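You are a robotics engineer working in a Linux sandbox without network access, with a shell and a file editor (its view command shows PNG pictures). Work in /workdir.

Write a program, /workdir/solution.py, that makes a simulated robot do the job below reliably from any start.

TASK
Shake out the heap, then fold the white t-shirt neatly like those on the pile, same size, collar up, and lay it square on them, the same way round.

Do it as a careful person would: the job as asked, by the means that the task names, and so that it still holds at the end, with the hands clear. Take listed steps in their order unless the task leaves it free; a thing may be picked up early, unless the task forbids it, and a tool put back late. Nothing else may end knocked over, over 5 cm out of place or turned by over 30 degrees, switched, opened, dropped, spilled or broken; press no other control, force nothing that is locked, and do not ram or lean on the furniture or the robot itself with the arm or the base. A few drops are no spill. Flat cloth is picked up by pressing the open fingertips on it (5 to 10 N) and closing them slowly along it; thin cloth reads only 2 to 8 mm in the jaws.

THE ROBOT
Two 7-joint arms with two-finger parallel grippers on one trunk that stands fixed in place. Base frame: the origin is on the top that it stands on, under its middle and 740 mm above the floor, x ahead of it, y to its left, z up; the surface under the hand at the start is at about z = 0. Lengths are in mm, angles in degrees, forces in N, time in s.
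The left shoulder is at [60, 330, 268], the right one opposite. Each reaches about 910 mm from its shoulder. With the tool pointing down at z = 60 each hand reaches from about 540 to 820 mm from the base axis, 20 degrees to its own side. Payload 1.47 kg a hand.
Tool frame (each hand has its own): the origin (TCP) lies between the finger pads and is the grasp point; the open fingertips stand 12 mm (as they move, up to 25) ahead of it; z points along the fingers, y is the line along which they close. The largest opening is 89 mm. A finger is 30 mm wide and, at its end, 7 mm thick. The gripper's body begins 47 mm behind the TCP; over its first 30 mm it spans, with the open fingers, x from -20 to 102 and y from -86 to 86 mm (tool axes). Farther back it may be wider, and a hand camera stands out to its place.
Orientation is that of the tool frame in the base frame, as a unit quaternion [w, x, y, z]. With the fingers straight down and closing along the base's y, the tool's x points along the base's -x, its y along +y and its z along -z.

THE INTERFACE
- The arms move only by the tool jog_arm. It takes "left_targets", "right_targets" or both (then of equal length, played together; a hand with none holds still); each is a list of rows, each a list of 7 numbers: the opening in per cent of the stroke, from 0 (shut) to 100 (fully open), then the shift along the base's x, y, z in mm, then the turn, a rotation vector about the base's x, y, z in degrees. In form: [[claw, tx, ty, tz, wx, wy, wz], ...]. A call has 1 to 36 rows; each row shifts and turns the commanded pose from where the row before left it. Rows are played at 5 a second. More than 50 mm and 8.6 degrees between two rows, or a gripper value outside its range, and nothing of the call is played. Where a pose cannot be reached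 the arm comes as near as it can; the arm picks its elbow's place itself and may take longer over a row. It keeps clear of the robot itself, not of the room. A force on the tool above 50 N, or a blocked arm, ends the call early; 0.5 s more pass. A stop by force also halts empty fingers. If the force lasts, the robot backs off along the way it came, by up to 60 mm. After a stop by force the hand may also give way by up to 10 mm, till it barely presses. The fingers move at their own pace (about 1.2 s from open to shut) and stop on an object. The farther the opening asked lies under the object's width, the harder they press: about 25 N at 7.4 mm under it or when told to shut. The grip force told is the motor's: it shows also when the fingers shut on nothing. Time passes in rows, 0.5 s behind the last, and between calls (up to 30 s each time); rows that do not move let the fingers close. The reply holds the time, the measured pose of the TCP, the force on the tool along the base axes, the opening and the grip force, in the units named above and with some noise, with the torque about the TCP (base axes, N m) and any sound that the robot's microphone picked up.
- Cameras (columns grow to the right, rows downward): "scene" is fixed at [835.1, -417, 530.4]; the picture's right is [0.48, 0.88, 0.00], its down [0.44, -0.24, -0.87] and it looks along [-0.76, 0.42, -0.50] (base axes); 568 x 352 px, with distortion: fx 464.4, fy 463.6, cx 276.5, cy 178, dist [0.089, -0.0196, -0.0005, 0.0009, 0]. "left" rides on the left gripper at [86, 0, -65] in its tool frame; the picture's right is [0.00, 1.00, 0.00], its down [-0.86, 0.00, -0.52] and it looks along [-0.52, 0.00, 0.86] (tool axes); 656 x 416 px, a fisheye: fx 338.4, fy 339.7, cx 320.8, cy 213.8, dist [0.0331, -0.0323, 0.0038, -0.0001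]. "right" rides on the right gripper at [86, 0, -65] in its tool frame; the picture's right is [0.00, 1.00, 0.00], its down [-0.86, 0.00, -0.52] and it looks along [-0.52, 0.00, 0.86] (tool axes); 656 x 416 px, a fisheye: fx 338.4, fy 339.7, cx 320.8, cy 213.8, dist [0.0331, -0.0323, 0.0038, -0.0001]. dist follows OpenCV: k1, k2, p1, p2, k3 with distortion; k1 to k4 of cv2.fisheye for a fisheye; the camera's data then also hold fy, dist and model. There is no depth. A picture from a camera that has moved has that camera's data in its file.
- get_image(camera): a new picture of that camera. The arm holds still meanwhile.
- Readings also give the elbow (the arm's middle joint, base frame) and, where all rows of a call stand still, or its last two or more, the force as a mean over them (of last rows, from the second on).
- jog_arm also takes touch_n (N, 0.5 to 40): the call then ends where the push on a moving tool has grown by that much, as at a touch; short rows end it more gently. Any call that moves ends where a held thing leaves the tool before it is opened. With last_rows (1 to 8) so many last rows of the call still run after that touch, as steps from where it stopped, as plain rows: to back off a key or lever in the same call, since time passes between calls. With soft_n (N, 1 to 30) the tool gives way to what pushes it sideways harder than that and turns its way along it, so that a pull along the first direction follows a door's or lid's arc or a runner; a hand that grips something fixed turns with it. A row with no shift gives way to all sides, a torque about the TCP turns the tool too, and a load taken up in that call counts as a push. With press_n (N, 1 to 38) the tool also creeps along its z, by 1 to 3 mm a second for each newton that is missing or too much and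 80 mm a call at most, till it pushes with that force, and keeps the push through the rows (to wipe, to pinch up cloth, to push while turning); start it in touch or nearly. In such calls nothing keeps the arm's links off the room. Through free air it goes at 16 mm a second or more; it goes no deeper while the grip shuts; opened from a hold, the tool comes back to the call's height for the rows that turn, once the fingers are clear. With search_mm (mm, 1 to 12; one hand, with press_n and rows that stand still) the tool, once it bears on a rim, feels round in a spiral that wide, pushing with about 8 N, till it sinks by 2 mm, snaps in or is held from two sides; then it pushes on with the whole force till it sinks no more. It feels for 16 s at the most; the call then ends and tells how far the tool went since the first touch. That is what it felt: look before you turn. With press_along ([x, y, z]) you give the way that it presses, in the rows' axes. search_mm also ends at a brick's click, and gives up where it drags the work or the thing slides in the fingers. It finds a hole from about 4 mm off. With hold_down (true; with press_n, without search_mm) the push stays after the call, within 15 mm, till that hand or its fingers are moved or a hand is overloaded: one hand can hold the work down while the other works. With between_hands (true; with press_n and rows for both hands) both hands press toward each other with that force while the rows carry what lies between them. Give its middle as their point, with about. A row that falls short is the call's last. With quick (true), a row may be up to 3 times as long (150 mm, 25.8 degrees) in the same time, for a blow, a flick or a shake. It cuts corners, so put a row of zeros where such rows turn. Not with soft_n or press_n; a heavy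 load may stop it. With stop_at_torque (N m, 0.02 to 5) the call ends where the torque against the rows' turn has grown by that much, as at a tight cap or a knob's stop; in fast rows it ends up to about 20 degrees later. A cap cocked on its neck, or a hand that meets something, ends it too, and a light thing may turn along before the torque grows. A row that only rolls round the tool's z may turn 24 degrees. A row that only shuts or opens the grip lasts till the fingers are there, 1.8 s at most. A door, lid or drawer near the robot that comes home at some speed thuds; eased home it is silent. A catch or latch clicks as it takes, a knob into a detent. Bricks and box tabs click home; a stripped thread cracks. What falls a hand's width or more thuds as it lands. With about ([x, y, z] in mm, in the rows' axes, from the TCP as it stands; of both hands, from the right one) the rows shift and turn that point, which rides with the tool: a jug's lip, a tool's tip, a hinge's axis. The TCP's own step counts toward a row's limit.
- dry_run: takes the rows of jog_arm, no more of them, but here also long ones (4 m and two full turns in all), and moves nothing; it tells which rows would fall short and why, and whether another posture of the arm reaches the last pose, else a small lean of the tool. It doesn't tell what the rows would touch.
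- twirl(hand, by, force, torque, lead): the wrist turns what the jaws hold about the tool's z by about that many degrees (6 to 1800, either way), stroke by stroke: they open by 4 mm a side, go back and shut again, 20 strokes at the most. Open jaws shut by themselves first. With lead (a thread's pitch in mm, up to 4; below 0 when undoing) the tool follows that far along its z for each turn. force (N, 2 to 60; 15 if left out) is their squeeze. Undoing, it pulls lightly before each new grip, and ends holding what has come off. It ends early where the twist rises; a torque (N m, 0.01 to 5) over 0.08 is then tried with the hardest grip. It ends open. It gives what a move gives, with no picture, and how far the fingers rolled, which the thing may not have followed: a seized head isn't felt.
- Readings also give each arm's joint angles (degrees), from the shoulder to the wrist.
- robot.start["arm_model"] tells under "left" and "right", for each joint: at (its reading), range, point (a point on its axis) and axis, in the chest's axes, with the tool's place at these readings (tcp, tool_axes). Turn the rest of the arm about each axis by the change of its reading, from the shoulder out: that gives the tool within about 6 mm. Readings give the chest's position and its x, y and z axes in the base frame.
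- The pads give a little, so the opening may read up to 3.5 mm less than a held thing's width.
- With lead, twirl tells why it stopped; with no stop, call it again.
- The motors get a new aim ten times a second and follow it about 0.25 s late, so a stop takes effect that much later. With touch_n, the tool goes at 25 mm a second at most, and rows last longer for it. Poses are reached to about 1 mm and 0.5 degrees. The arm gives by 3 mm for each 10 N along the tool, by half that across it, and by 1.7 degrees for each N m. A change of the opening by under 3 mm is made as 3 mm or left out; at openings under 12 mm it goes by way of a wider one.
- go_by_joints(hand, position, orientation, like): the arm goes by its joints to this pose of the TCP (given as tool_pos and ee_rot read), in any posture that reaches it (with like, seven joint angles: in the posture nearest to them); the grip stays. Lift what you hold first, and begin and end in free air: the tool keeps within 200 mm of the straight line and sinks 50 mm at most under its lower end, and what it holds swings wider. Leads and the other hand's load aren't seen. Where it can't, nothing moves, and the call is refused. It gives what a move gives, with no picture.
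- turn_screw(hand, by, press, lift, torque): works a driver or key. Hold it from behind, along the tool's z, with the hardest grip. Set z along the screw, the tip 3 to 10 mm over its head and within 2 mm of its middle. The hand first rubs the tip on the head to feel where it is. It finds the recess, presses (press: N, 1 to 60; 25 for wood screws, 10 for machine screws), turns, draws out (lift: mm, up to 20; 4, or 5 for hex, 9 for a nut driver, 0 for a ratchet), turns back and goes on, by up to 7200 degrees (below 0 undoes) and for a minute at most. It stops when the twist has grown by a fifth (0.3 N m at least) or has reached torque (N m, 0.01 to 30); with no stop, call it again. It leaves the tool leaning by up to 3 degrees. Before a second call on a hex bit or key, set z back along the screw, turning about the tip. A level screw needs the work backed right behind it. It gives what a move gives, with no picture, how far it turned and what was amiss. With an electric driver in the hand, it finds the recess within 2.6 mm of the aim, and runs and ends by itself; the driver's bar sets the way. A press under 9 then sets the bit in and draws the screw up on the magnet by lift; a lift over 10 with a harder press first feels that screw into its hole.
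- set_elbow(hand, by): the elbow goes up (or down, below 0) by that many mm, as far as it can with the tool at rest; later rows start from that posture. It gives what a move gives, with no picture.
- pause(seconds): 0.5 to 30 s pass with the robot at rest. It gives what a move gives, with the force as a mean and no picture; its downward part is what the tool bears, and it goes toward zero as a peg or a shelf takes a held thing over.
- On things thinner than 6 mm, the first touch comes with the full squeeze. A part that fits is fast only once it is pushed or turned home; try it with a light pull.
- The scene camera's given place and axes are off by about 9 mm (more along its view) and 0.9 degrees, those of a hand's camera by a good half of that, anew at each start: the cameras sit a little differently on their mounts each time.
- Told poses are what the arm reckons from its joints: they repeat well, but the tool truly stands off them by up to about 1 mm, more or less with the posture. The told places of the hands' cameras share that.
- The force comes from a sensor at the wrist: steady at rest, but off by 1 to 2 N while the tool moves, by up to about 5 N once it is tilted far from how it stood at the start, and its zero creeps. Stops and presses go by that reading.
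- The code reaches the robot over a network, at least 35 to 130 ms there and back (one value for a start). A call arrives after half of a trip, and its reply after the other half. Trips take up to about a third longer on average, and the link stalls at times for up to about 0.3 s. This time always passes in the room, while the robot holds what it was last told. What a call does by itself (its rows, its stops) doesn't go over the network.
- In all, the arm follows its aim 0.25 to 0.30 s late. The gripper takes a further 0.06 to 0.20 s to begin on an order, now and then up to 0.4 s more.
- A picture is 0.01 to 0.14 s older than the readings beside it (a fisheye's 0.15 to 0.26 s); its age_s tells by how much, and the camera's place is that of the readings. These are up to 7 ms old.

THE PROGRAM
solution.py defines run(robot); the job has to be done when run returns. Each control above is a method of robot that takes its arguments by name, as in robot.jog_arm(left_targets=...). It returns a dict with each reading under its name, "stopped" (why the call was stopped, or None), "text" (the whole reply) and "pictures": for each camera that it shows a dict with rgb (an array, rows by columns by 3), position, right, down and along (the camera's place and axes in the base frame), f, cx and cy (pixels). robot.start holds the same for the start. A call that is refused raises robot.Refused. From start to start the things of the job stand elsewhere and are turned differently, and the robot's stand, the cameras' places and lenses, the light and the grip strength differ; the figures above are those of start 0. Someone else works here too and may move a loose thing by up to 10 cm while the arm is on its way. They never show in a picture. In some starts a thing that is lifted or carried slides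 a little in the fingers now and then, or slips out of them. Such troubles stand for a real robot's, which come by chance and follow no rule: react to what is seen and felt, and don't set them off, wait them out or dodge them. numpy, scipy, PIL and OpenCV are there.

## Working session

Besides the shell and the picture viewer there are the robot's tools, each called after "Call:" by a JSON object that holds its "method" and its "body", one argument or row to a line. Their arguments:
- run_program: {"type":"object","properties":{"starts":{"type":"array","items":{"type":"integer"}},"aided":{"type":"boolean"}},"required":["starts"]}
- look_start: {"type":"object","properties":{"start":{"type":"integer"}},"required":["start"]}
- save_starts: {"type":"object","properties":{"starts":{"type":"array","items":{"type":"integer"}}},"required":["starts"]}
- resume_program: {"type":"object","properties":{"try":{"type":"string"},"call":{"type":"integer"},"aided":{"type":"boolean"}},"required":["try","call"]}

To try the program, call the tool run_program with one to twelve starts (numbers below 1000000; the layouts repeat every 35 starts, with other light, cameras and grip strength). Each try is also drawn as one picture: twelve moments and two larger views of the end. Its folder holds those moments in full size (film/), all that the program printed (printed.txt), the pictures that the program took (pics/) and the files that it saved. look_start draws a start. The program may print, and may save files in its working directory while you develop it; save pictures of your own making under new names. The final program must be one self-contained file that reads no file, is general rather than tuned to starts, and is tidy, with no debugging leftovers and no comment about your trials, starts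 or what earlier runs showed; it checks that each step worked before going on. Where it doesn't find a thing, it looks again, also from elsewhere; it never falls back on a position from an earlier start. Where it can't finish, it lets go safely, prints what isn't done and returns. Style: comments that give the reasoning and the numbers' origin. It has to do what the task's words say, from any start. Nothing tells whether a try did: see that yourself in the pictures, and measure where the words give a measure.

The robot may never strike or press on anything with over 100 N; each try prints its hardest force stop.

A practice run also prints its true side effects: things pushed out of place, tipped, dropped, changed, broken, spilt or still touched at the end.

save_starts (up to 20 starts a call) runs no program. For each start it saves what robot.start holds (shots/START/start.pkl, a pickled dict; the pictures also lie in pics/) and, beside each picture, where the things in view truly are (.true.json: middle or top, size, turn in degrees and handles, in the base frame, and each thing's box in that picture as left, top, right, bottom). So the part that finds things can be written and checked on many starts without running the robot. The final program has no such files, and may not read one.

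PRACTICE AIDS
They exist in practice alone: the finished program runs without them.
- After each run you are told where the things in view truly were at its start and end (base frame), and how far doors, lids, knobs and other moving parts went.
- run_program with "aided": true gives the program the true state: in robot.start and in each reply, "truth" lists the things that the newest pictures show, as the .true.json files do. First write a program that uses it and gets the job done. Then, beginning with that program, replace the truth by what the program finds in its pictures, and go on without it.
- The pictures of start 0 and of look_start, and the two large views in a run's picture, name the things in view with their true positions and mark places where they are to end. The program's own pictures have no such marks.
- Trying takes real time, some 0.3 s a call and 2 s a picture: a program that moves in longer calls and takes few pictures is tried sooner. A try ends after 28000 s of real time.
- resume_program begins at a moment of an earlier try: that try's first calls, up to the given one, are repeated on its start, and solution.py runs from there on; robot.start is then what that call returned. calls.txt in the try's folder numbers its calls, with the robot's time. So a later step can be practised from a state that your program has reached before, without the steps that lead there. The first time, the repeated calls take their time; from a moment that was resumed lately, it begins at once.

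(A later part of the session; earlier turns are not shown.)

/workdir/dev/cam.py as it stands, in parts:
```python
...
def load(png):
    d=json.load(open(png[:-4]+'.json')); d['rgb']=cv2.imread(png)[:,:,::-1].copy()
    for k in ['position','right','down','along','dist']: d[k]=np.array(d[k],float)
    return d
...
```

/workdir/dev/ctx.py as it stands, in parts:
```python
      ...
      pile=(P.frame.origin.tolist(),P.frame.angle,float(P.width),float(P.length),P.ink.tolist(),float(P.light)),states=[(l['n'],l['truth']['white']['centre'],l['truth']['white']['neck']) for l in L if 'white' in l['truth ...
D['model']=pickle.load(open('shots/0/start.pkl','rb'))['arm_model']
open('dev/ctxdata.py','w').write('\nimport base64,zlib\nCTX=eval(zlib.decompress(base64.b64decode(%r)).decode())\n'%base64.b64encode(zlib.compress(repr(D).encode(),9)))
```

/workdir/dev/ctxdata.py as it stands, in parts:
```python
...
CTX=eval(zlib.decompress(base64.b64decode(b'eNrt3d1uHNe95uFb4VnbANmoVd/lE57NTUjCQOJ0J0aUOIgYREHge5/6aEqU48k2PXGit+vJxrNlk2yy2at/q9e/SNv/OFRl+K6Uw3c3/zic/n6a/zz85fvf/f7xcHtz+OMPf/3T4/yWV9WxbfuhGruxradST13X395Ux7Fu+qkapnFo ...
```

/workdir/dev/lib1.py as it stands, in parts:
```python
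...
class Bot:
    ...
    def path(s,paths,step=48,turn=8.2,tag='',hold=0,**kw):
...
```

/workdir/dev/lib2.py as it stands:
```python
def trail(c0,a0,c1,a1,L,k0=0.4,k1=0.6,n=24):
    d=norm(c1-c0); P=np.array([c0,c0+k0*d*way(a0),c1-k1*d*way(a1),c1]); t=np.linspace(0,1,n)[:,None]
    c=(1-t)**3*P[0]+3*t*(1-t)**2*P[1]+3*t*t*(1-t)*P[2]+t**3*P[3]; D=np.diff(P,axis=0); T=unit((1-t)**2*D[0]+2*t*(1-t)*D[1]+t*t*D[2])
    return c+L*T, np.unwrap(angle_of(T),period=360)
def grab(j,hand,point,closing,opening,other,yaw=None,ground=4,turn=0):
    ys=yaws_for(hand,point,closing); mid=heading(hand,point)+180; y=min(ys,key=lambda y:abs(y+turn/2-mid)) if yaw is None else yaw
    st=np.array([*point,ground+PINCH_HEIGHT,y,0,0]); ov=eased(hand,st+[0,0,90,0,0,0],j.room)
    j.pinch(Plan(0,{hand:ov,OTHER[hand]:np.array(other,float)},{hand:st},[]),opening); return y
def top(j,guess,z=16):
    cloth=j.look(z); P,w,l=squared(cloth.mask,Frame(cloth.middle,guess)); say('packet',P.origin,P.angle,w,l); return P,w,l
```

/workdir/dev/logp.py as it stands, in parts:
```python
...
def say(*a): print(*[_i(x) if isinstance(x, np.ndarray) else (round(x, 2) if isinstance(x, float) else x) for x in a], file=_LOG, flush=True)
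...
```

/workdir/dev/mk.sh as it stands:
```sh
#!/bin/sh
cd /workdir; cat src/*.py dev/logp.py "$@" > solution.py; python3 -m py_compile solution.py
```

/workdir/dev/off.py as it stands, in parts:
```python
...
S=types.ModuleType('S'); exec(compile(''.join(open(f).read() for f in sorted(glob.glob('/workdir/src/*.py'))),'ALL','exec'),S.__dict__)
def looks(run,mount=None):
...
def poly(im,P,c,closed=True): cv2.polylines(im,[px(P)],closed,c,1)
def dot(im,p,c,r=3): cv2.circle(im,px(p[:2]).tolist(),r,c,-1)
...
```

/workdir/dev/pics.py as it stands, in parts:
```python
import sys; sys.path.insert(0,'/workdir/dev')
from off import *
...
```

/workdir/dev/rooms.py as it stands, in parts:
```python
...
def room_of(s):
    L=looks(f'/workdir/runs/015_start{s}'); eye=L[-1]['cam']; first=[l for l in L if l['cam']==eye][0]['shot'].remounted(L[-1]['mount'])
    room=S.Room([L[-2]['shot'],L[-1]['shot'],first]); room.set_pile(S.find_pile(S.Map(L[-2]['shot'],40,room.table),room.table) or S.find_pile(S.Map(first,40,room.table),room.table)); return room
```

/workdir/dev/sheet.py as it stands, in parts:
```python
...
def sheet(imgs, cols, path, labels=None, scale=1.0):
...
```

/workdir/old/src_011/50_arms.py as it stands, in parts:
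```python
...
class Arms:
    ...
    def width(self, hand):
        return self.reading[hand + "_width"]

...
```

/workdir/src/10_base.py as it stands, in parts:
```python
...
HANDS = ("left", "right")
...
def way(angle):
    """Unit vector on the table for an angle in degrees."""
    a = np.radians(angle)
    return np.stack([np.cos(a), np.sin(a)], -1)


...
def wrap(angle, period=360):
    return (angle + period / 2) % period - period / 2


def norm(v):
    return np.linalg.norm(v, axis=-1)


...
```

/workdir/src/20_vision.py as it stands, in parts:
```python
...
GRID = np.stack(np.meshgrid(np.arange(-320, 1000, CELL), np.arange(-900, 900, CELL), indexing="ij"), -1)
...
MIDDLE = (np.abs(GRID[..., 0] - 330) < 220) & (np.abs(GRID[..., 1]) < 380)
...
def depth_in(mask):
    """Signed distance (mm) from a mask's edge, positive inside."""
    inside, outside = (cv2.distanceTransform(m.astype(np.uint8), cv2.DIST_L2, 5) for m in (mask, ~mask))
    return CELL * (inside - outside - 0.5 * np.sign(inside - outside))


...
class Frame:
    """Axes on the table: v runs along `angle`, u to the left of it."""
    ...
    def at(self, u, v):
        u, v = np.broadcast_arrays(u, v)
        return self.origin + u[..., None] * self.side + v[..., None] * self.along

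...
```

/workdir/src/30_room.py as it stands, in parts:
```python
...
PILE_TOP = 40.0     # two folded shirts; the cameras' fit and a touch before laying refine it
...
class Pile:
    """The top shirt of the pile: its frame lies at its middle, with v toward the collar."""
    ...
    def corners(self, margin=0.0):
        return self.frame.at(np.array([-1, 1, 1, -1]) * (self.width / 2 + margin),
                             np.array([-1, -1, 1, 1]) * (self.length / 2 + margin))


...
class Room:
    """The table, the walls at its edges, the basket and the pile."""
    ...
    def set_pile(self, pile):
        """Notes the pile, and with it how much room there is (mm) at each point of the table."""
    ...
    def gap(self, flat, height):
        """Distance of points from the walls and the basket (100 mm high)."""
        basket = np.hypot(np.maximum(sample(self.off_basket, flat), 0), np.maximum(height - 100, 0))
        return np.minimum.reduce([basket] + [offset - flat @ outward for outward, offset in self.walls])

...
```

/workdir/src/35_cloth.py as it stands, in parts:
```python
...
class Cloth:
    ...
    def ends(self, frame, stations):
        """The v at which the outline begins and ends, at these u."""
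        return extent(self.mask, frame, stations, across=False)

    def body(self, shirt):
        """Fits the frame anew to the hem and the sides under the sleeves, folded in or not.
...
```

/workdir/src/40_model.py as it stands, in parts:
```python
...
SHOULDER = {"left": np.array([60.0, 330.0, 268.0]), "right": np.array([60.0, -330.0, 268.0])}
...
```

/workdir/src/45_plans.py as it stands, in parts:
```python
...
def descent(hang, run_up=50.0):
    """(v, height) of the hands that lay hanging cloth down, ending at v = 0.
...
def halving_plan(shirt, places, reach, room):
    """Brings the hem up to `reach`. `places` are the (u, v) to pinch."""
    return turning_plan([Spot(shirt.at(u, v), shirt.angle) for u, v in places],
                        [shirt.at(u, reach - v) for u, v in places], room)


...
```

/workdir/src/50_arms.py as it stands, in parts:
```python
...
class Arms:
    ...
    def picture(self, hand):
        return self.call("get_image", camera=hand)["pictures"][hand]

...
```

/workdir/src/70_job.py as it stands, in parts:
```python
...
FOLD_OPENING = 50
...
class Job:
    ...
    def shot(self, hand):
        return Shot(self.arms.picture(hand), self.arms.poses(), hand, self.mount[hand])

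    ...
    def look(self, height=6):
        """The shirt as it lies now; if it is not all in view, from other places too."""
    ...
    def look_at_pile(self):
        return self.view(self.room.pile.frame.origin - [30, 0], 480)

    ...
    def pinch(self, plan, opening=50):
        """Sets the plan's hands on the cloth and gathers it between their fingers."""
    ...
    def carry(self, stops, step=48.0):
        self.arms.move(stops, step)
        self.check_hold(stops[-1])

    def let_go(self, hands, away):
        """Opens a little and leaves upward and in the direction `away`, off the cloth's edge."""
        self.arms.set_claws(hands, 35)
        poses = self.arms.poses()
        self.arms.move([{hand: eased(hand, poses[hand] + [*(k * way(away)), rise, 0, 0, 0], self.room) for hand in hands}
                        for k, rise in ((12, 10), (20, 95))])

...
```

```bash
cd /workdir && python3 dev/pics.py - && tail -22 runs/021_start11/log.txt | cut -c1-400
```

```text
{'white': ([378.0, -192.0, 43.0], None, 129.0), 'black': ([404.0, -422.0, 10.0], 92.0, None), 'grey': ([406.0, -427.0, 31.0], 95.0, None)}
18 [78] t=323 pinch<grab L[420,330,330,262,-6,-40] w30.9 F[-1,0,0] e0 R[329,165,33,255,0,0] w8.1 F[2,0,8] e5 
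[326,165,40,165,307,155,60,172,292,138,60,183,285,112,60,198,289,80,60,215,302,52,60,233,317,30,60,247,330,12,60,257,340,-5,60,264,347,-23,60,269,353,-43,60,273,359,-65,60,275,364,-90,60,277,369,-117,60,278,374,-147,60,278,379,-179,73,278,384,-213,99,278,390,-250,127,278,395,-289,151,278,399,-330,156,277,404,-374,154,277,408,-419,135,276,411,-467,115,275,414,-517,74,274]
19 [109] t=329 carry L[420,330,330,262,-6,-40] w30.9 F[-1,0,0] e0 R[366,-118,55,368,0,0] w7.2 F[0,0,0] e1 
20 t=329 pic left own [456,-77,7] [472,24,23] [371,67,22] [373,-29,8] neck [481,-39,2] top 59.0
21 t=329 pic scene own [456,-77,7] [472,24,23] [371,67,22] [373,-29,8] neck [481,-39,2] top 59.0
22 [123] t=331 carry L[420,330,330,262,-6,-40] w30.9 F[-1,1,0] e0 R[390,-250,127,368,0,0] w7.2 F[0,0,0] e1 
23 t=331 pic left own [476,-222,61] [486,-134,22] [381,-101,21] [394,-192,21] neck [499,-197,16] top 129.0
24 t=331 pic scene own [476,-222,60] [486,-134,22] [381,-101,21] [394,-192,20] neck [498,-197,16] top 129.0
Traceback (most recent call last):
  File "solution.py", line 1576, in run
    try: f(robot)
         ~^^^^^^^
  File "solution.py", line 1608, in run
    j.carry(st[a:b],25); j.shot('left'); A.picture('scene')
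    ~~~~~~~^^^^^^^^^^^^
  File "solution.py", line 1335, in carry
    self.arms.move(stops, step)
    ~~~~~~~~~~~~~~^^^^^^^^^^^^^
  File "solution.py", line 1156, in move
    raise Trouble("an arm would touch something")
<run_path>.Trouble: an arm would touch something
```

View /workdir/out/a.png

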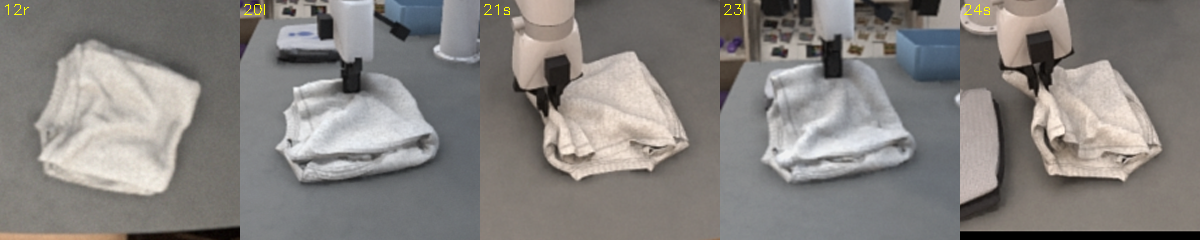

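```bash
cd /workdir && cat > dev/res2.py <<'E'
def resumed(robot,key=None):
    W=[t for t in robot.start['truth'] if 'white' in t['name']][0]
    if not key: d,key=min((norm(np.subtract(c,W['centre']))+norm(np.subtract(k,W['neck'])),a) for a in CTX if a!='model' for n,c,k in CTX[a]['states'])
    C=CTX[key]; say('ctx',key)
    robot.start.setdefault('arm_model',CTX['model']); j=Job(robot); j.eye=C['eye']; j.mount[j.eye]=np.array(C['mount']); R=Room.__new__(Room)
    un=lambda b:np.unpackbits(np.frombuffer(b,np.uint8))[:MIDDLE.size].reshape(MIDDLE.shape)>0
    R.table=un(C['table']); R.on_table=depth_in(R.table); R.off_basket=-depth_in(un(C['basket'])); R.walls=[(np.array(o),x) for o,x in C['walls']]
    p=C['pile']; R.set_pile(Pile(Frame(p[0],p[1]),p[2],p[3],np.array(p[4]),p[5])); j.room=j.arms.room=R
    for h in HANDS: j.arms.claw[h]=round(robot.start[h+'_width']/0.888) if robot.start[h+'_width']>15 else 0
    return j,key
def guarded(f):
    def run(robot):
        try: f(robot)
        except Exception as e:
            import traceback; say(traceback.format_exc()); print('CRASH',repr(e))
    return run
E
cat > dev/e19.py <<'E'
@guarded
def run(robot):
    j,key=resumed(robot,'017:11'); A=j.arms; h='right'; rest=[380,330,520,180,5,0]
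    P,w,l=top(j,255)
    pile=j.room.pile.frame; a1=pile.angle+90; a0=P.angle-90
    p=P.at(-(w/2-14),0); turn=wrap(a1-a0)
    y=grab(j,h,p,a0,70,[420,330,330,262,-6,-40],yaw=90)
    pts,ang=trail(P.origin,a0,pile.origin,a1,w/2-14,0.25,0.7)
    s=(pts-pile.origin)@way(a1)
    z=np.interp(s,[-260,-140,-60,60,w/2-14],[60,130,135,100,41+33]); z[0]=40
    st=[{h:np.array([*q,zz,y+a-ang[0],0,0])} for q,zz,a in zip(pts,z,ang)]
    cuts=[0]+[int(np.argmax(s>k))+1 for k in (-150,-70,10)]+[len(st)]
    for a,b in zip(cuts,cuts[1:]):
        j.carry(st[a:b],25); j.shot('left'); A.picture('scene')
    j.let_go([h],a1); j.look_at_pile(); A.picture('scene')
E
dev/mk.sh dev/ctxdata.py dev/res2.py dev/lib2.py dev/e19.py
```

```text
(no output)
```

Call:
{"method": "resume_program", "body": {
  "try": "021_start11",
  "call": 154,
  "aided": true
}}

```text
start 11: the program ran to its end; ended at 345 s after 26 calls; force stops 0; side effects: none; picture: runs/022_start11/film.png
truly, at the start (base frame, mm): white t-shirt middle [386.0, -70.0, 36.0], its own corners (two of the hem, then the upper outer ends) [[399.0, -139.0, 2.0], [369.0, -94.0, 2.0], [384.0, 38.0, 1.0], [463.0, -97.0, 11.0]], the middle of its top edge [393.0, -32.0, 40.0], 16% lying open; folded grey t-shirt middle [406.0, -427.0, 31.0], turned 95.0 degrees; folded black t-shirt middle [404.0, -422.0, 10.0], turned 92.0 degrees
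truly, at the end (base frame, mm): white t-shirt middle [407.0, -423.0, 53.0], its own corners (two of the hem, then the upper outer ends) [[505.0, -469.0, 54.0], [527.0, -355.0, 52.0], [415.0, -318.0, 49.0], [427.0, -412.0, 49.0]], the middle of its top edge [528.0, -417.0, 37.0], 27% lying open
```

```bash
cd /workdir && python3 dev/pics.py - left,right,scene 300; head -5 runs/021_start11/calls.txt | cut -c1-150; tail -3 runs/021_start11/calls.txt | cut -c1-150
```

```text
{'white': ([407.0, -423.0, 53.0], None, 86.0), 'grey': ([408.0, -443.0, 31.0], 96.0, None), 'black': ([404.0, -424.0, 10.0], 93.0, None), 'washing basket': ([26.0, -602.0, 45.0], 2.0, None)}
1 4.2 s go_by_joints
2 8.3 s go_by_joints
3 8.4 s get_image
4 8.4 s get_image
5 11.7 s go_by_joints
164 331.1 s jog_arm
165 331.2 s get_image
166 331.3 s get_image
```

View /workdir/out/a.png

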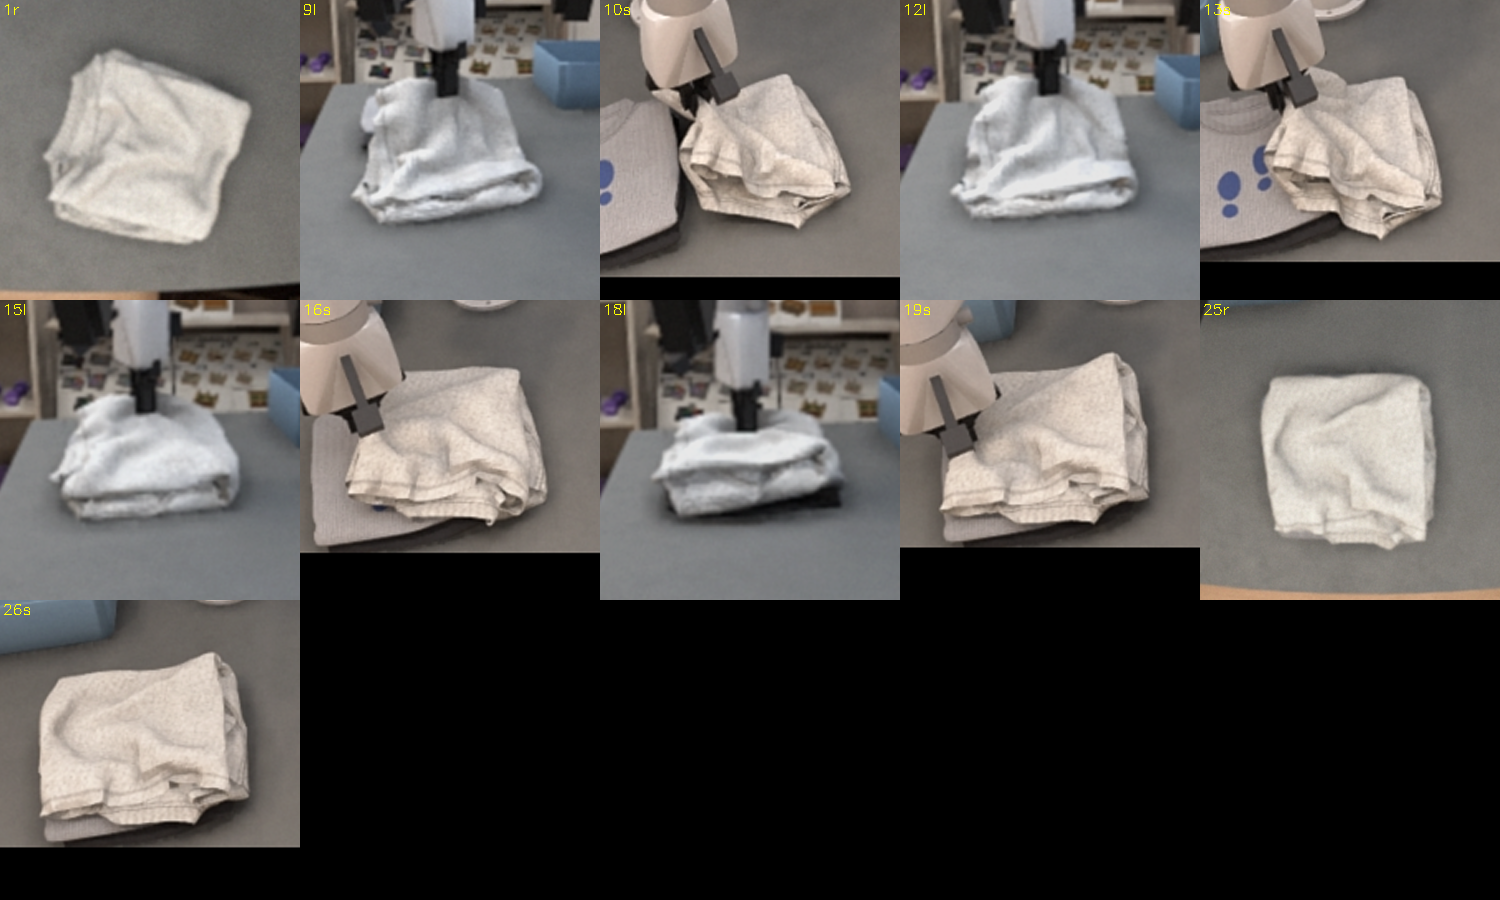

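```bash
cd /workdir
cat > dev/e20.py <<'E'
@guarded
def run(robot):
    j,key=resumed(robot,'017:11'); A=j.arms; h='right'
    P=Frame([352,-114],255); l=228; w=226
    pile=j.room.pile.frame; turn=wrap(pile.angle-P.angle)
    p=P.at(w/2-14,0)
    y=grab(j,h,p,P.angle+90,70,[420,300,330,262,-6,-40],turn=turn)
    onto=Frame(pile.at(-(w/2-14),0),pile.angle-90)
    down=[[*onto.at(0,v),z+PILE_TOP+5,y+turn,0,0] for v,z in descent(w-14,30)]
    zt=down[0][2]
    groups=[[[*P.at(w/2-30,0),100,y,0,0],[*P.at(0.15*w,0),180,y,0,0]],[[*P.at(-0.2*w,0),260,y,0,0],[*P.at(-0.25*w,0),zt,y,0,0]],[[430,-350,zt,y+turn/2,0,0],down[0]],down[1:3],down[3:]]
    for g in groups:
        j.carry([{h:np.array(q,float)} for q in g],28); j.shot('left'); A.picture('scene')
    j.let_go([h],onto.angle); j.look_at_pile(); A.picture('scene')
E
dev/mk.sh dev/ctxdata.py dev/res2.py dev/lib2.py dev/e20.py
```

```text
(no output)
```

Call:
{"method": "resume_program", "body": {
  "try": "017_start11",
  "call": 142,
  "aided": true
}}

```text
start 11: the program ran to its end; ended at 329 s after 30 calls; force stops 0; side effects: none; picture: runs/023_start11/film.png
truly, at the start (base frame, mm): white t-shirt middle [386.0, -70.0, 36.0], its own corners (two of the hem, then the upper outer ends) [[399.0, -139.0, 2.0], [369.0, -94.0, 2.0], [384.0, 38.0, 1.0], [463.0, -97.0, 11.0]], the middle of its top edge [393.0, -32.0, 40.0], 16% lying open; folded grey t-shirt middle [406.0, -427.0, 31.0], turned 95.0 degrees; folded black t-shirt middle [404.0, -422.0, 10.0], turned 92.0 degrees
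truly, at the end (base frame, mm): white t-shirt middle [419.0, -412.0, 60.0], its own corners (two of the hem, then the upper outer ends) [[351.0, -485.0, 51.0], [316.0, -365.0, 47.0], [387.0, -307.0, 68.0], [414.0, -379.0, 43.0]], the middle of its top edge [320.0, -465.0, 43.0], 26% lying open; folded grey t-shirt middle [406.0, -427.0, 31.0], turned 95.0 degrees
```

```bash
cd /workdir && python3 dev/pics.py - left,right,scene 260
```

```text
{'white': ([419.0, -412.0, 60.0], None, 97.0), 'grey': ([406.0, -427.0, 31.0], 95.0, None), 'black': ([404.0, -422.0, 10.0], 92.0, None), 'washing basket': ([26.0, -602.0, 45.0], 2.0, None)}
```

View /workdir/out/a.png

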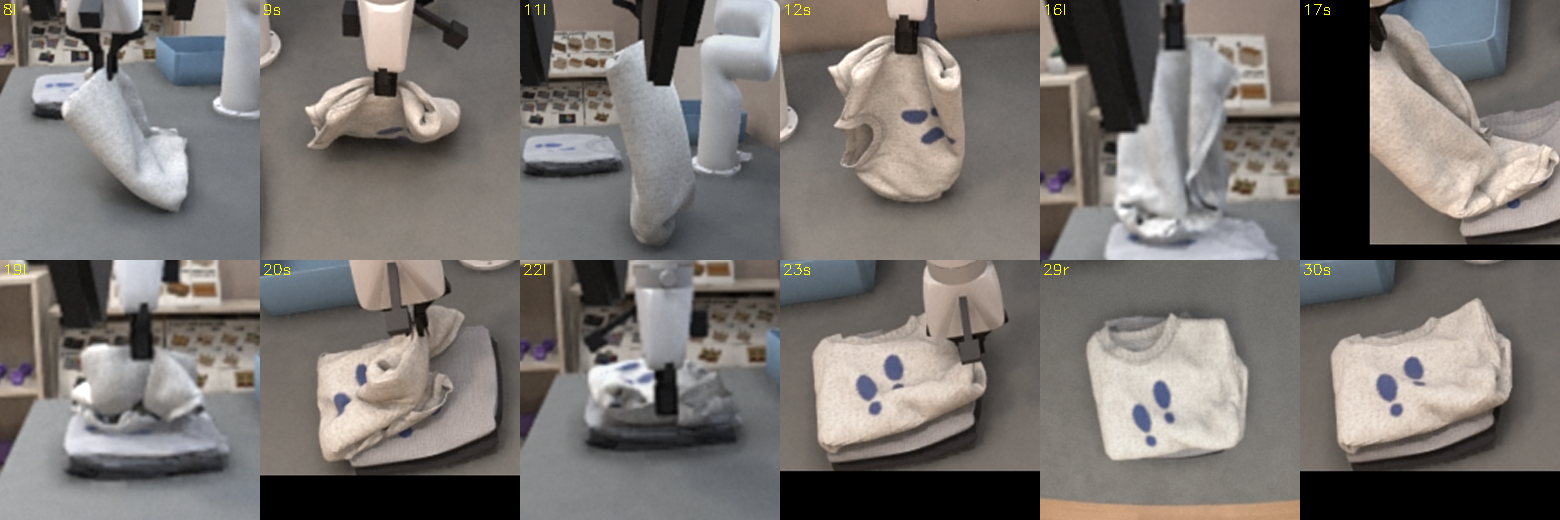

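```bash
cd /workdir
cat > dev/e21.py <<'E'
@guarded
def run(robot):
    global FOLD_OPENING
    j,key=resumed(robot,'017:11'); A=j.arms
    cloth=j.look(10); shirt,width=cloth.body(Frame([440,200],252))
    length=np.nanmedian(cloth.ends(shirt,np.arange(-70,71,5))[1])
    across=np.array([-1,1])*(width(430)/2-26); ends=cloth.ends(shirt,across)[1]
    say(shirt.origin,shirt.angle,length,across,ends)
    plan=halving_plan(shirt,list(zip(across,ends-12)),length-25,j.room)
    hands=j.pinch(plan,60); A.picture('scene')
    for g in (plan.stops[:2],plan.stops[2:3],plan.stops[3:]):
        j.carry(g,35); A.picture('scene')
    j.let_go(hands,shirt.angle+180); A.picture('scene')
    P,w,l=top(j,shirt.angle+180)
E
dev/mk.sh dev/ctxdata.py dev/res2.py dev/lib2.py dev/e21.py
```

```text
(no output)
```

Call:
{"method": "resume_program", "body": {
  "try": "017_start11",
  "call": 125,
  "aided": true
}}

```text
start 11: the program ran to its end; ended at 288 s after 23 calls; force stops 0; side effects: none; picture: runs/024_start11/film.png
truly, at the start (base frame, mm): white t-shirt middle [386.0, -70.0, 36.0], its own corners (two of the hem, then the upper outer ends) [[399.0, -139.0, 2.0], [369.0, -94.0, 2.0], [384.0, 38.0, 1.0], [463.0, -97.0, 11.0]], the middle of its top edge [393.0, -32.0, 40.0], 16% lying open; folded grey t-shirt middle [406.0, -427.0, 31.0], turned 95.0 degrees; folded black t-shirt middle [404.0, -422.0, 10.0], turned 92.0 degrees
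truly, at the end (base frame, mm): white t-shirt middle [438.0, 117.0, 13.0], its own corners (two of the hem, then the upper outer ends) [[408.0, 193.0, 6.0], [506.0, 188.0, 9.0], [537.0, 141.0, 8.0], [403.0, 156.0, 13.0]], the middle of its top edge [470.0, 246.0, 2.0], 31% lying open
```

```bash
cd /workdir && python3 dev/pics.py - left,right,scene 320; grep -v "^[0-9]* \[" runs/024_start11/log.txt | cut -c1-200
```

```text
{'white': ([438.0, 117.0, 13.0], None, 44.0), 'grey': ([406.0, -427.0, 31.0], 95.0, None), 'black': ([404.0, -422.0, 10.0], 92.0, None)}
ctx 017:11
1 t=257 pic right own [413,206,13] [507,193,14] [445,-163,21] [347,-151,12] neck [309,-242,2] top 46.0
[460,215] 251.78 477.0 [-95,95] [462,456]
  pinch 16.7 ('l', [229, -183, 42, 162, 13, -4]) ('r', [411, -237, 42, 162, 0, 0])
8 t=270 pic scene own [406,189,13] [501,178,14] [438,-186,22] [345,-168,12] neck [315,-231,8] top 46.0
10 t=272 pic scene own [406,189,13] [502,177,15] [456,-114,84] [369,-101,78] neck [341,-146,138] top 157.0
12 t=274 pic scene own [406,189,13] [502,177,15] [500,-3,125] [356,62,90] neck [384,-21,187] top 205.0
16 t=279 pic scene own [408,193,5] [506,188,7] [538,142,7] [403,156,13] neck [458,193,34] top 46.0
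19 t=282 pic scene own [408,193,6] [506,188,9] [537,141,8] [403,156,13] neck [470,246,2] top 44.0
23 t=288 pic right own [408,193,6] [506,188,9] [537,141,8] [403,156,13] neck [470,246,2] top 44.0
packet [440,128] 433.62 227.0 247.0
```

View /workdir/out/a.png

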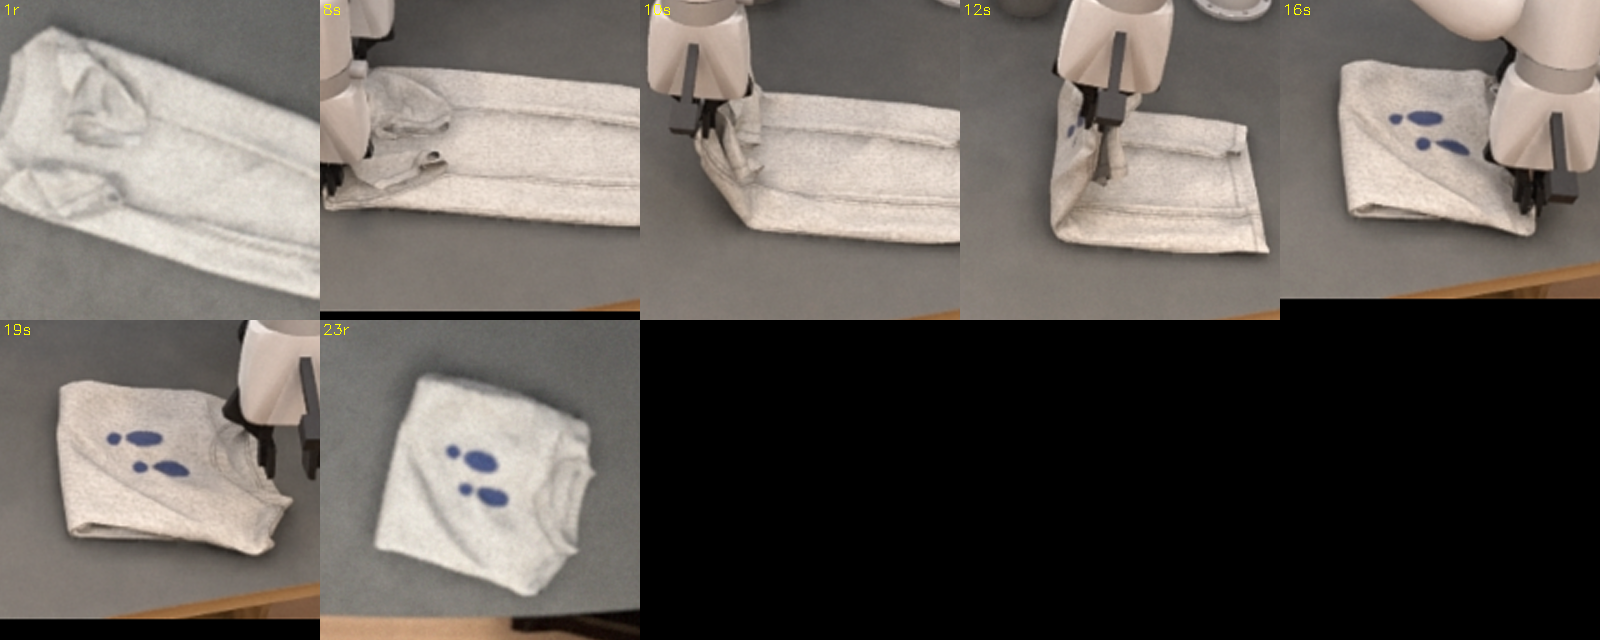

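```bash
cd /workdir
python3 - <<'E'
import pickle
for l in pickle.load(open('runs/022_start11/looks.pkl','rb')):
    T=l['truth']; print(l['n'],l['poses']['right'].round(),T['white']['centre'],T['grey']['centre'],T['grey']['yaw'],T['grey'].get('tilt'),T['black']['centre'])
E
grep "^[0-9]* \[" runs/022_start11/log.txt | cut -c1-200 | sed 's/L\[.*e[0-9]* R/R/'; tail -2 runs/024_start11/calls.txt
```

```text
2 [52] t=314 go_by_joints<travel R[300,0,630,180,28,5] w88.8 F[0,0,0] e1 
3 [54] t=317 go_by_joints<travel R[327,164,136,90,0,0] w88.8 F[0,0,0] e0 
4 [55] t=318 pinch<grab R[326,164,136,90,0,0] w62.1 F[0,0,0] e0 
5 [57] t=320 pinch<grab R[326,164,46,90,0,0] w62.1 F[0,0,0] e1 
6 [66] t=322 pinch<grab R[327,165,29,90,0,0] w62.4 F[0,0,4] e1 
7 [79] t=324 pinch<grab R[328,166,34,90,1,0] w8.1 F[1,0,8] e1 
8 [118] t=332 carry R[392,-290,125,203,1,0] w6.9 F[0,0,0] e11 
11 [129] t=333 carry R[404,-372,132,202,0,0] w6.9 F[0,0,0] e23 
14 [140] t=335 carry R[411,-466,104,200,0,0] w6.9 F[0,1,0] e13 
17 [150] t=336 carry R[414,-515,77,200,0,0] w7.2 F[0,4,7] e6 
20 [171] t=339 let_go R[415,-516,79,200,0,0] w30.9 F[1,0,0] e5 
21 [176] t=340 let_go R[415,-536,169,200,0,0] w30.9 F[0,0,0] e20 
22 [178] t=342 go_by_joints<travel R[415,-536,169,200,0,0] w30.9 F[0,0,0] e20 
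23 [179] t=344 go_by_joints<travel R[376,-419,480,180,25,0] w30.9 F[0,0,0] e2 
24 [179] t=345 hold_eye<view R[376,-420,480,180,25,0] w88.8 F[0,0,0] e2 
147 288.2 s jog_arm
148 288.2 s get_imageTraceback (most recent call last):
  File "<stdin>", line 3, in <module>
KeyError: 'grey'
```

```bash
cd /workdir && python3 - <<'E'
import pickle
for l in pickle.load(open('runs/022_start11/looks.pkl','rb')):
    T=l['truth']; print(l['n'],l['poses']['right'].round()[:3],T['white']['centre'],[(T[k]['centre'],T[k]['yaw']) for k in ('grey','black') if k in T])
E
```

```text
1 [300.   0. 630.] [421.0, 145.0, 13.0] []
9 [ 392. -290.  125.] [388.0, -232.0, 42.0] [([406.0, -427.0, 31.0], 95.0), ([404.0, -422.0, 10.0], 92.0)]
10 [ 392. -290.  125.] [388.0, -232.0, 42.0] [([406.0, -427.0, 31.0], 95.0), ([404.0, -422.0, 10.0], 92.0)]
12 [ 404. -372.  132.] [401.0, -307.0, 47.0] [([406.0, -427.0, 31.0], 95.0), ([404.0, -422.0, 10.0], 92.0)]
13 [ 404. -372.  132.] [401.0, -307.0, 47.0] [([406.0, -427.0, 31.0], 95.0), ([404.0, -422.0, 10.0], 92.0)]
15 [ 411. -466.  104.] [403.0, -380.0, 50.0] [([407.0, -437.0, 31.0], 96.0), ([404.0, -424.0, 10.0], 93.0)]
16 [ 411. -466.  104.] [404.0, -380.0, 50.0] [([407.0, -437.0, 31.0], 96.0), ([404.0, -424.0, 10.0], 93.0)]
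18 [ 414. -515.   77.] [407.0, -422.0, 53.0] [([408.0, -442.0, 31.0], 96.0), ([404.0, -424.0, 10.0], 93.0)]
19 [ 414. -515.   77.] [407.0, -422.0, 53.0] [([408.0, -442.0, 31.0], 96.0), ([404.0, -424.0, 10.0], 93.0)]
25 [ 376. -420.  480.] [407.0, -423.0, 53.0] [([408.0, -443.0, 31.0], 96.0), ([404.0, -424.0, 10.0], 93.0)]
26 [ 376. -420.  480.] [407.0, -423.0, 53.0] [([408.0, -443.0, 31.0], 96.0), ([404.0, -424.0, 10.0], 93.0)]
```

```bash
cd /workdir && cat dev/rooms.py dev/t5.py dev/fake.py && cat > /tmp/m.py <<'E'
import sys; sys.path.insert(0,'/workdir/dev')
from rooms import *
ims=[]
for s in (6,30,22,4):
    R=room_of(s); im=np.zeros(S.MIDDLE.shape+(3,),np.uint8); im[R.table]=70; im[R.free>0]=(90,110,90); im[R.workable>0]=(120,160,120); im[R.off_basket<0]=(200,120,60)
    poly(im,R.pile.corners(),(255,255,255)); dot(im,R.pile.frame.at(0,100),(0,0,255)); 
    for h in S.HANDS: dot(im,S.SHOULDER[h],(255,255,255),32)
    dot(im,np.zeros(2),(0,0,0),20); im[R.gap(S.GRID,999+0*S.GRID[...,0])<0]=(40,60,120)
    im=np.ascontiguousarray(im[::-1,::-1]); cv2.putText(im,str(s),(5,30),0,1,(0,255,255),2); ims.append(cv2.resize(im,None,fx=.6,fy=.6,interpolation=cv2.INTER_AREA))
sheet(ims,2,'/workdir/out/a.png')
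E
OMP_NUM_THREADS=1 python3 /tmp/m.py
```

```text
from off import *
def room_of(s):
    L=looks(f'/workdir/runs/015_start{s}'); eye=L[-1]['cam']; first=[l for l in L if l['cam']==eye][0]['shot'].remounted(L[-1]['mount'])
    room=S.Room([L[-2]['shot'],L[-1]['shot'],first]); room.set_pile(S.find_pile(S.Map(L[-2]['shot'],40,room.table),room.table) or S.find_pile(S.Map(first,40,room.table),room.table)); return room
# whole job offline with an idealised shirt: tests the planners
import sys,time,traceback; sys.path.insert(0,'dev')
from fake import *
from rooms import room_of
verbose='-v' in sys.argv
if not verbose: S.say=lambda *a:0
class FC(S.Cloth):
    def __init__(s,poly,room,ink):
        s.room=room; s.mask=S.painted(poly); s.points,s.edge=S.GRID[s.mask],S.outline(s.mask); s.middle=s.points.mean(0); s.depth=S.depth_in(s.mask); s.ink=np.zeros((300*ink,2)); s.whole=True
        s.view=types.SimpleNamespace(height=6,shot=types.SimpleNamespace(place=np.array([380,0,720.])))
def sym(h): h=np.array(h,float); return np.vstack([h,h[::-1]*[-1,1]])
def trial(s,seed):
    rng=np.random.default_rng(seed); r=Fake(f'runs/015_start{s}'); j=S.Job(r); j.room=j.arms.room=r.room=ROOM; j.places=PL.get(s)
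    j.eye=min(S.HANDS,key=lambda h:S.norm(ROOM.pile.frame.origin-S.SHOULDER[h][:2])); st={}; log=[]
    c=np.array(r.L[0]['truth']['white']['centre'][:2]); a=np.arange(0,360,40)+rng.uniform(0,40); st['poly']=c+S.way(a)*rng.uniform(70,115,len(a))[:,None]; st['k']=0; st['face']=rng.random()<.5
    j.note_pile=lambda shot:0; j.shot=lambda h:0
    def look(height=6): j.view([300,0]); return FC(st['poly'],ROOM,st['face'] and st['k']>=3)
    j.look=look; lay=j.lay; to=j.turn_over
    def lay2(plan,F,opening=50):
        lay(plan,F); hang=plan.stops[2]['left' if 'left' in plan.start else 'right'][2]-60; G=S.Frame(F.origin+rng.normal(0,6,2),F.angle+180+rng.normal(0,2)); m=rng.choice([-1,1])
        if len(plan.start)==1: P=np.array([[0,-10],[60,120],[70,400],[0,520],[-80,350],[-60,100]]); st['k']=1; log.append('D')
        elif hang==370 and st['k']==1: P=np.array([[270,-5],[m*90+30,300],[m*90-30,300],[-270,-5]]); st['k']=2; log.append('X')
        elif hang==370: P=sym([[240,0],[230,40],[176,70],[170,340]]); st['k']=3; log.append('S'); st['body']=F.angle
        else:
            pair=[S.Spot(plan.start[h][:2],0) for h in S.HANDS]; side=np.sign(F.of(plan.stops[-1]['left'][:2])[0]); st['face']^=bool(side!=S.same_face_side(pair,st['body'])); st['body']=G.angle
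            P=S.SHIRT if hang>400 else sym([[176,0],[176,260],[150,330]]); log.append(f"{'H' if hang>400 else 'h'}{F.angle:.0f}"); st['G']=G; st['f']=0
        st['poly']=G.at(*P.T); return F
    def to2(plan):
        to(plan); st['f']+=1; log.append('f%d'%plan.worth); P=S.SHIRT.copy(); P[:,0]=np.clip(P[:,0],-106 if st['f']>1 else -300,106)
        if st['f']>2: P=sym([[106,240],[106,478]])
        st['poly']=st['G'].at(*P.T)
    j.lay=lay2; j.turn_over=to2; t=time.time()
    try: j.stack(j.fold(*j.shake_out())); log.append('OK')
    except (S.Trouble,S.GiveUp) as e: log.append(repr(e)+'@'+'<'.join([f.name for f in traceback.extract_tb(e.__traceback__)][::-1][:5]))
    PL[s]=j.places; print(s,seed,' '.join(log),f'| sim {r.t:.0f} cpu {time.time()-t:.0f} seats {r.seats} trips {r.trips} worst {r.worst:.0f}',flush=True)
PL={}
for a in sys.argv[1:]:
    if a=='-v': continue
    s,*seeds=map(int,a.split(':')); ROOM=room_of(s)
    for seed in seeds or (0,1): trial(s,seed)
# offline stand-in for the robot: exact joints, pictures rendered from a painted table with a polygon shirt
from off import *
MODEL=pickle.load(open('/workdir/runs/014_start10/elb.pkl','rb'))[0]
import inspect
def who(): return '<'.join([f.function for f in inspect.stack()[2:12] if f.function not in ('jog','move','call','jog_arm','lay2','to2','trial','<module>')][:3])
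class Fake:
    class Refused(Exception): pass
    def __init__(s,run):
        s.L=looks(run); s.t=0; s.r={'arm_model':MODEL}; s.ch={h:S.Chain(h,MODEL[h]) for h in S.HANDS}; s.room=None; s.worst=99; s.n=0; s.seats=0; s.trips=0
        s.arms=S.Arms.__new__(S.Arms); s.arms.reading=s.r
        for h in S.HANDS: s.go_by_joints(h,S.VIEW[h][:3],np.roll(S.rotation(S.VIEW[h]).as_quat(),1),[27,-30,0,80,0,100,27])
        s.start=dict(s.r)
    def rep(s): s.n+=1; return dict(s.r,stopped=None,text='',time=s.t)
    def go_by_joints(s,hand,position,orientation,like):
        q0=s.r.get(hand+'_joint angles'); same=q0 is not None and np.linalg.norm(np.subtract(position,s.r[hand+'_tool_pos']))<2
        s.r[hand+'_tool_pos']=position; s.r[hand+'_ee_rot']=orientation; s.r[hand+'_contact_force']=[0,0,0]; s.r[hand+'_width']=5; q=np.array(like,float)
        for k in range(5): q=s.ch[hand].toward(q,s.arms.pose(hand))
        if s.room:
            tr,po=s.ch[hand].sweep(q0,q); o=S.OTHER[hand]; T={hand:tr,o:s.arms.pose(o)[None]}; P={hand:po,o:s.ch[o].follow(s.r[o+'_joint angles'],T[o])}; g=S.clearance(T,s.room,P).min()
            if g<min(s.worst,-8): print('   tightJ',who(),round(g),why(T,s.room,P)[:1],q0.round(),q.round())
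            s.worst=min(s.worst,g); s.t+=0.8+np.abs(q-q0).max()/50; s.seats+=same; s.trips+=not same
        s.r[hand+'_joint angles']=q; return s.rep()
    def get_image(s,camera):
        l=[l for l in s.L if l['cam']==camera][0]; return dict(s.rep(),pictures={camera:l['shot'].picture})
    def jog_arm(s,**k):
        n=max(len(v) for m,v in k.items() if m.endswith('targets'))
        for i in range(n):
            for h in S.HANDS:
                if h+'_targets' not in k: continue
                row=k[h+'_targets'][i]; q=3 if k.get('quick') else 1
                assert np.linalg.norm(row[1:4])<=50*q and np.linalg.norm(row[4:])<=8.6*q,row
                s.r[h+'_tool_pos']=np.add(s.r[h+'_tool_pos'],row[1:4]); s.r[h+'_ee_rot']=np.roll((S.Rotation.from_rotvec(row[4:],degrees=True)*S.Rotation.from_quat(np.roll(s.r[h+'_ee_rot'],-1))).as_quat(),1)
                if k.get('press_n'): s.r[h+'_tool_pos'][2]=29
                s.r[h+'_joint angles']=s.ch[h].toward(s.r[h+'_joint angles'],s.arms.pose(h))
            if s.room:
                T={h:np.array([s.arms.pose(h)]*2) for h in S.HANDS}; po={h:s.ch[h].follow(s.r[h+'_joint angles'],T[h]) for h in S.HANDS}; g=S.clearance(T,s.room,po).min()
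                if g<min(s.worst,-8): print('   tight',who(),f'{i}/{n}',round(g),'plan',round(S.clearance(T,s.room).min()),why(T,s.room,po)[:1],[T[h][0].round().astype(int).tolist() for h in S.HANDS],[s.r[h+'_joint angles'].round().astype(int).tolist() for h in S.HANDS])
                s.worst=min(s.worst,g)
        s.t+=0.5+0.2*n
        return s.rep()
S.say=lambda *a:print(*a)
```

View /workdir/out/a.png

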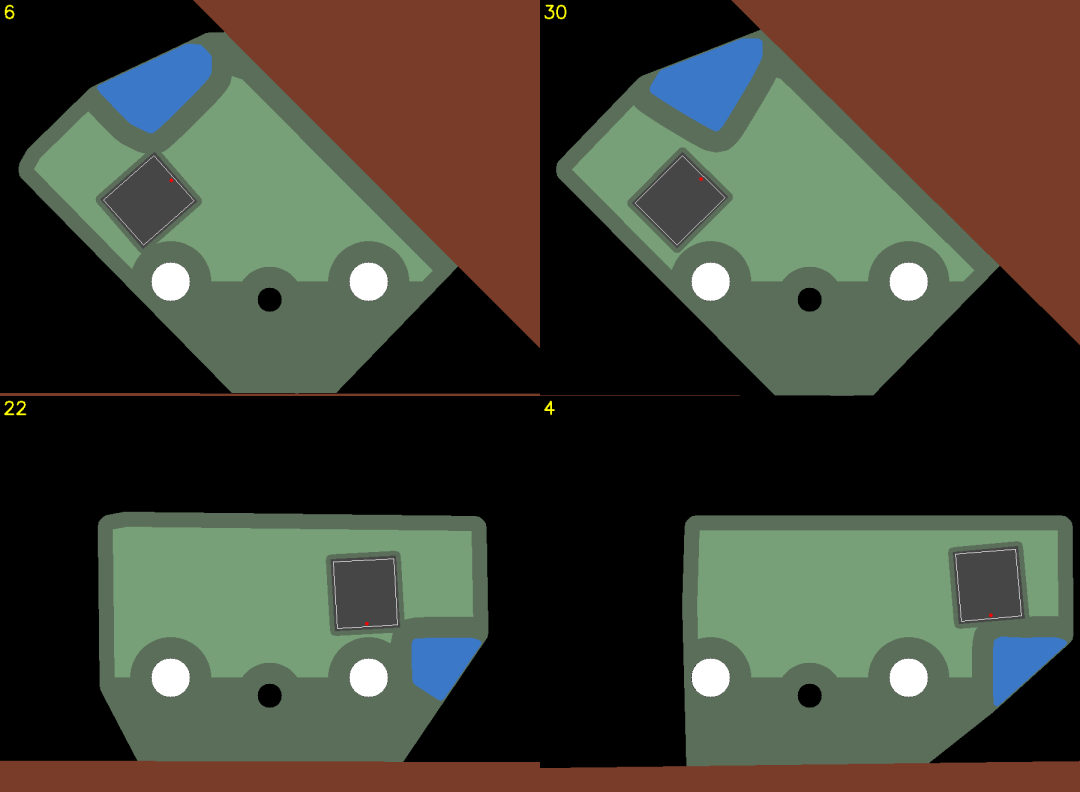

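```bash
cd /workdir && cat > dev/e22.py <<'E'
@guarded
def run(robot):
    j,key=resumed(robot,'017:11'); A=j.arms; h='right'
    P=Frame([440,128],73.6); w,l=227,247; pile=j.room.pile.frame
    a1=pile.angle+90
    if MODE=='side': a0=P.angle+90; L=w/2-14; yaw=80
    if MODE=='fold': a0=P.angle+180; L=l/2-14; yaw=None
    if MODE=='corner': a0=P.angle+180+np.degrees(np.arctan(w/l)); L=np.hypot(w,l)/2-28; yaw=None; a1=pile.angle+80
    p=P.origin+L*way(a0)
    y=grab(j,h,p,a0,OPEN,[420,330,330,262,-6,-40],yaw=yaw)
    pts,ang=trail(P.origin,a0,pile.origin,a1,L,0.25,0.7,30)
    s=(pts-pile.origin)@way(a1)
    z=np.interp(s,[-260,-140,-40,30,L-30,L],[60,ZT,ZT+10,ZT-10,110,86]); z[0]=45
    st=[{h:np.array([*q,zz,y+a-ang[0],0,0])} for q,zz,a in zip(pts,z,ang)]
    cuts=[0]+[int(np.argmax(s>k))+1 for k in (-150,-50,30)]+[len(st)]
    for a,b in zip(cuts,cuts[1:]):
        j.carry(st[a:b],45); A.picture('scene')
    j.let_go([h],a1); j.look_at_pile(); A.picture('scene')
E
cat > dev/var.sh <<'E'
#!/bin/sh
# dev/var.sh eNN "A=1;B=2"
cd /workdir; echo "$2" > dev/var.py; dev/mk.sh dev/ctxdata.py dev/res2.py dev/lib2.py dev/var.py dev/$1.py
E
chmod +x dev/var.sh; dev/var.sh e22 "MODE='side';ZT=170;OPEN=70"
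```

```text
(no output)
```

Call:
{"method": "resume_program", "body": {
  "try": "024_start11",
  "call": 148,
  "aided": true
}}

```text
start 11: the program ran to its end; ended at 320 s after 21 calls; force stops 0; side effects: none; picture: runs/025_start11/film.png
truly, at the start (base frame, mm): white t-shirt middle [386.0, -70.0, 36.0], its own corners (two of the hem, then the upper outer ends) [[399.0, -139.0, 2.0], [369.0, -94.0, 2.0], [384.0, 38.0, 1.0], [463.0, -97.0, 11.0]], the middle of its top edge [393.0, -32.0, 40.0], 16% lying open; folded grey t-shirt middle [406.0, -427.0, 31.0], turned 95.0 degrees; folded black t-shirt middle [404.0, -422.0, 10.0], turned 92.0 degrees
truly, at the end (base frame, mm): white t-shirt middle [412.0, -421.0, 56.0], its own corners (two of the hem, then the upper outer ends) [[361.0, -485.0, 50.0], [321.0, -374.0, 50.0], [352.0, -326.0, 49.0], [395.0, -466.0, 54.0]], the middle of its top edge [284.0, -449.0, 41.0], 31% lying open; folded grey t-shirt middle [406.0, -428.0, 31.0], turned 95.0 degrees
```

```bash
cd /workdir && python3 dev/pics.py - left,right,scene 260; cp out/a.png out/b1.png; dev/var.sh e22 "MODE='fold';ZT=150;OPEN=70"
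```

```text
{'white': ([412.0, -421.0, 56.0], None, 90.0), 'grey': ([406.0, -428.0, 31.0], 95.0, None), 'black': ([404.0, -422.0, 10.0], 92.0, None), 'washing basket': ([26.0, -602.0, 45.0], 2.0, None)}
```

Call:
{"method": "resume_program", "body": {
  "try": "024_start11",
  "call": 148,
  "aided": true
}}

```text
start 11: the program ran to its end; ended at 322 s after 22 calls; force stops 0; side effects: none; picture: runs/026_start11/film.png
truly, at the start (base frame, mm): white t-shirt middle [386.0, -70.0, 36.0], its own corners (two of the hem, then the upper outer ends) [[399.0, -139.0, 2.0], [369.0, -94.0, 2.0], [384.0, 38.0, 1.0], [463.0, -97.0, 11.0]], the middle of its top edge [393.0, -32.0, 40.0], 16% lying open; folded grey t-shirt middle [406.0, -427.0, 31.0], turned 95.0 degrees; folded black t-shirt middle [404.0, -422.0, 10.0], turned 92.0 degrees
truly, at the end (base frame, mm): white t-shirt middle [408.0, -440.0, 55.0], its own corners (two of the hem, then the upper outer ends) [[374.0, -382.0, 50.0], [421.0, -357.0, 58.0], [474.0, -377.0, 49.0], [376.0, -416.0, 55.0]], the middle of its top edge [383.0, -311.0, 52.0], 27% lying open; folded grey t-shirt middle [406.0, -427.0, 31.0], turned 95.0 degrees
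```

```bash
cd /workdir && python3 dev/pics.py - left,right,scene 260; cp out/a.png out/b2.png; dev/var.sh e22 "MODE='corner';ZT=150;OPEN=70"
```

```text
{'white': ([408.0, -440.0, 55.0], None, 80.0), 'black': ([404.0, -422.0, 10.0], 92.0, None), 'grey': ([406.0, -427.0, 31.0], 95.0, None), 'washing basket': ([26.0, -602.0, 45.0], 2.0, None)}
```

Call:
{"method": "resume_program", "body": {
  "try": "024_start11",
  "call": 148,
  "aided": true
}}

```text
start 11: the program ran to its end; ended at 319 s after 23 calls; force stops 0; side effects: none; picture: runs/027_start11/film.png
truly, at the start (base frame, mm): white t-shirt middle [386.0, -70.0, 36.0], its own corners (two of the hem, then the upper outer ends) [[399.0, -139.0, 2.0], [369.0, -94.0, 2.0], [384.0, 38.0, 1.0], [463.0, -97.0, 11.0]], the middle of its top edge [393.0, -32.0, 40.0], 16% lying open; folded grey t-shirt middle [406.0, -427.0, 31.0], turned 95.0 degrees; folded black t-shirt middle [404.0, -422.0, 10.0], turned 92.0 degrees
truly, at the end (base frame, mm): white t-shirt middle [398.0, -440.0, 51.0], its own corners (two of the hem, then the upper outer ends) [[415.0, -353.0, 48.0], [474.0, -404.0, 54.0], [485.0, -465.0, 51.0], [391.0, -380.0, 55.0]], the middle of its top edge [500.0, -348.0, 43.0], 32% lying open; folded grey t-shirt middle [406.0, -427.0, 31.0], turned 95.0 degrees
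```

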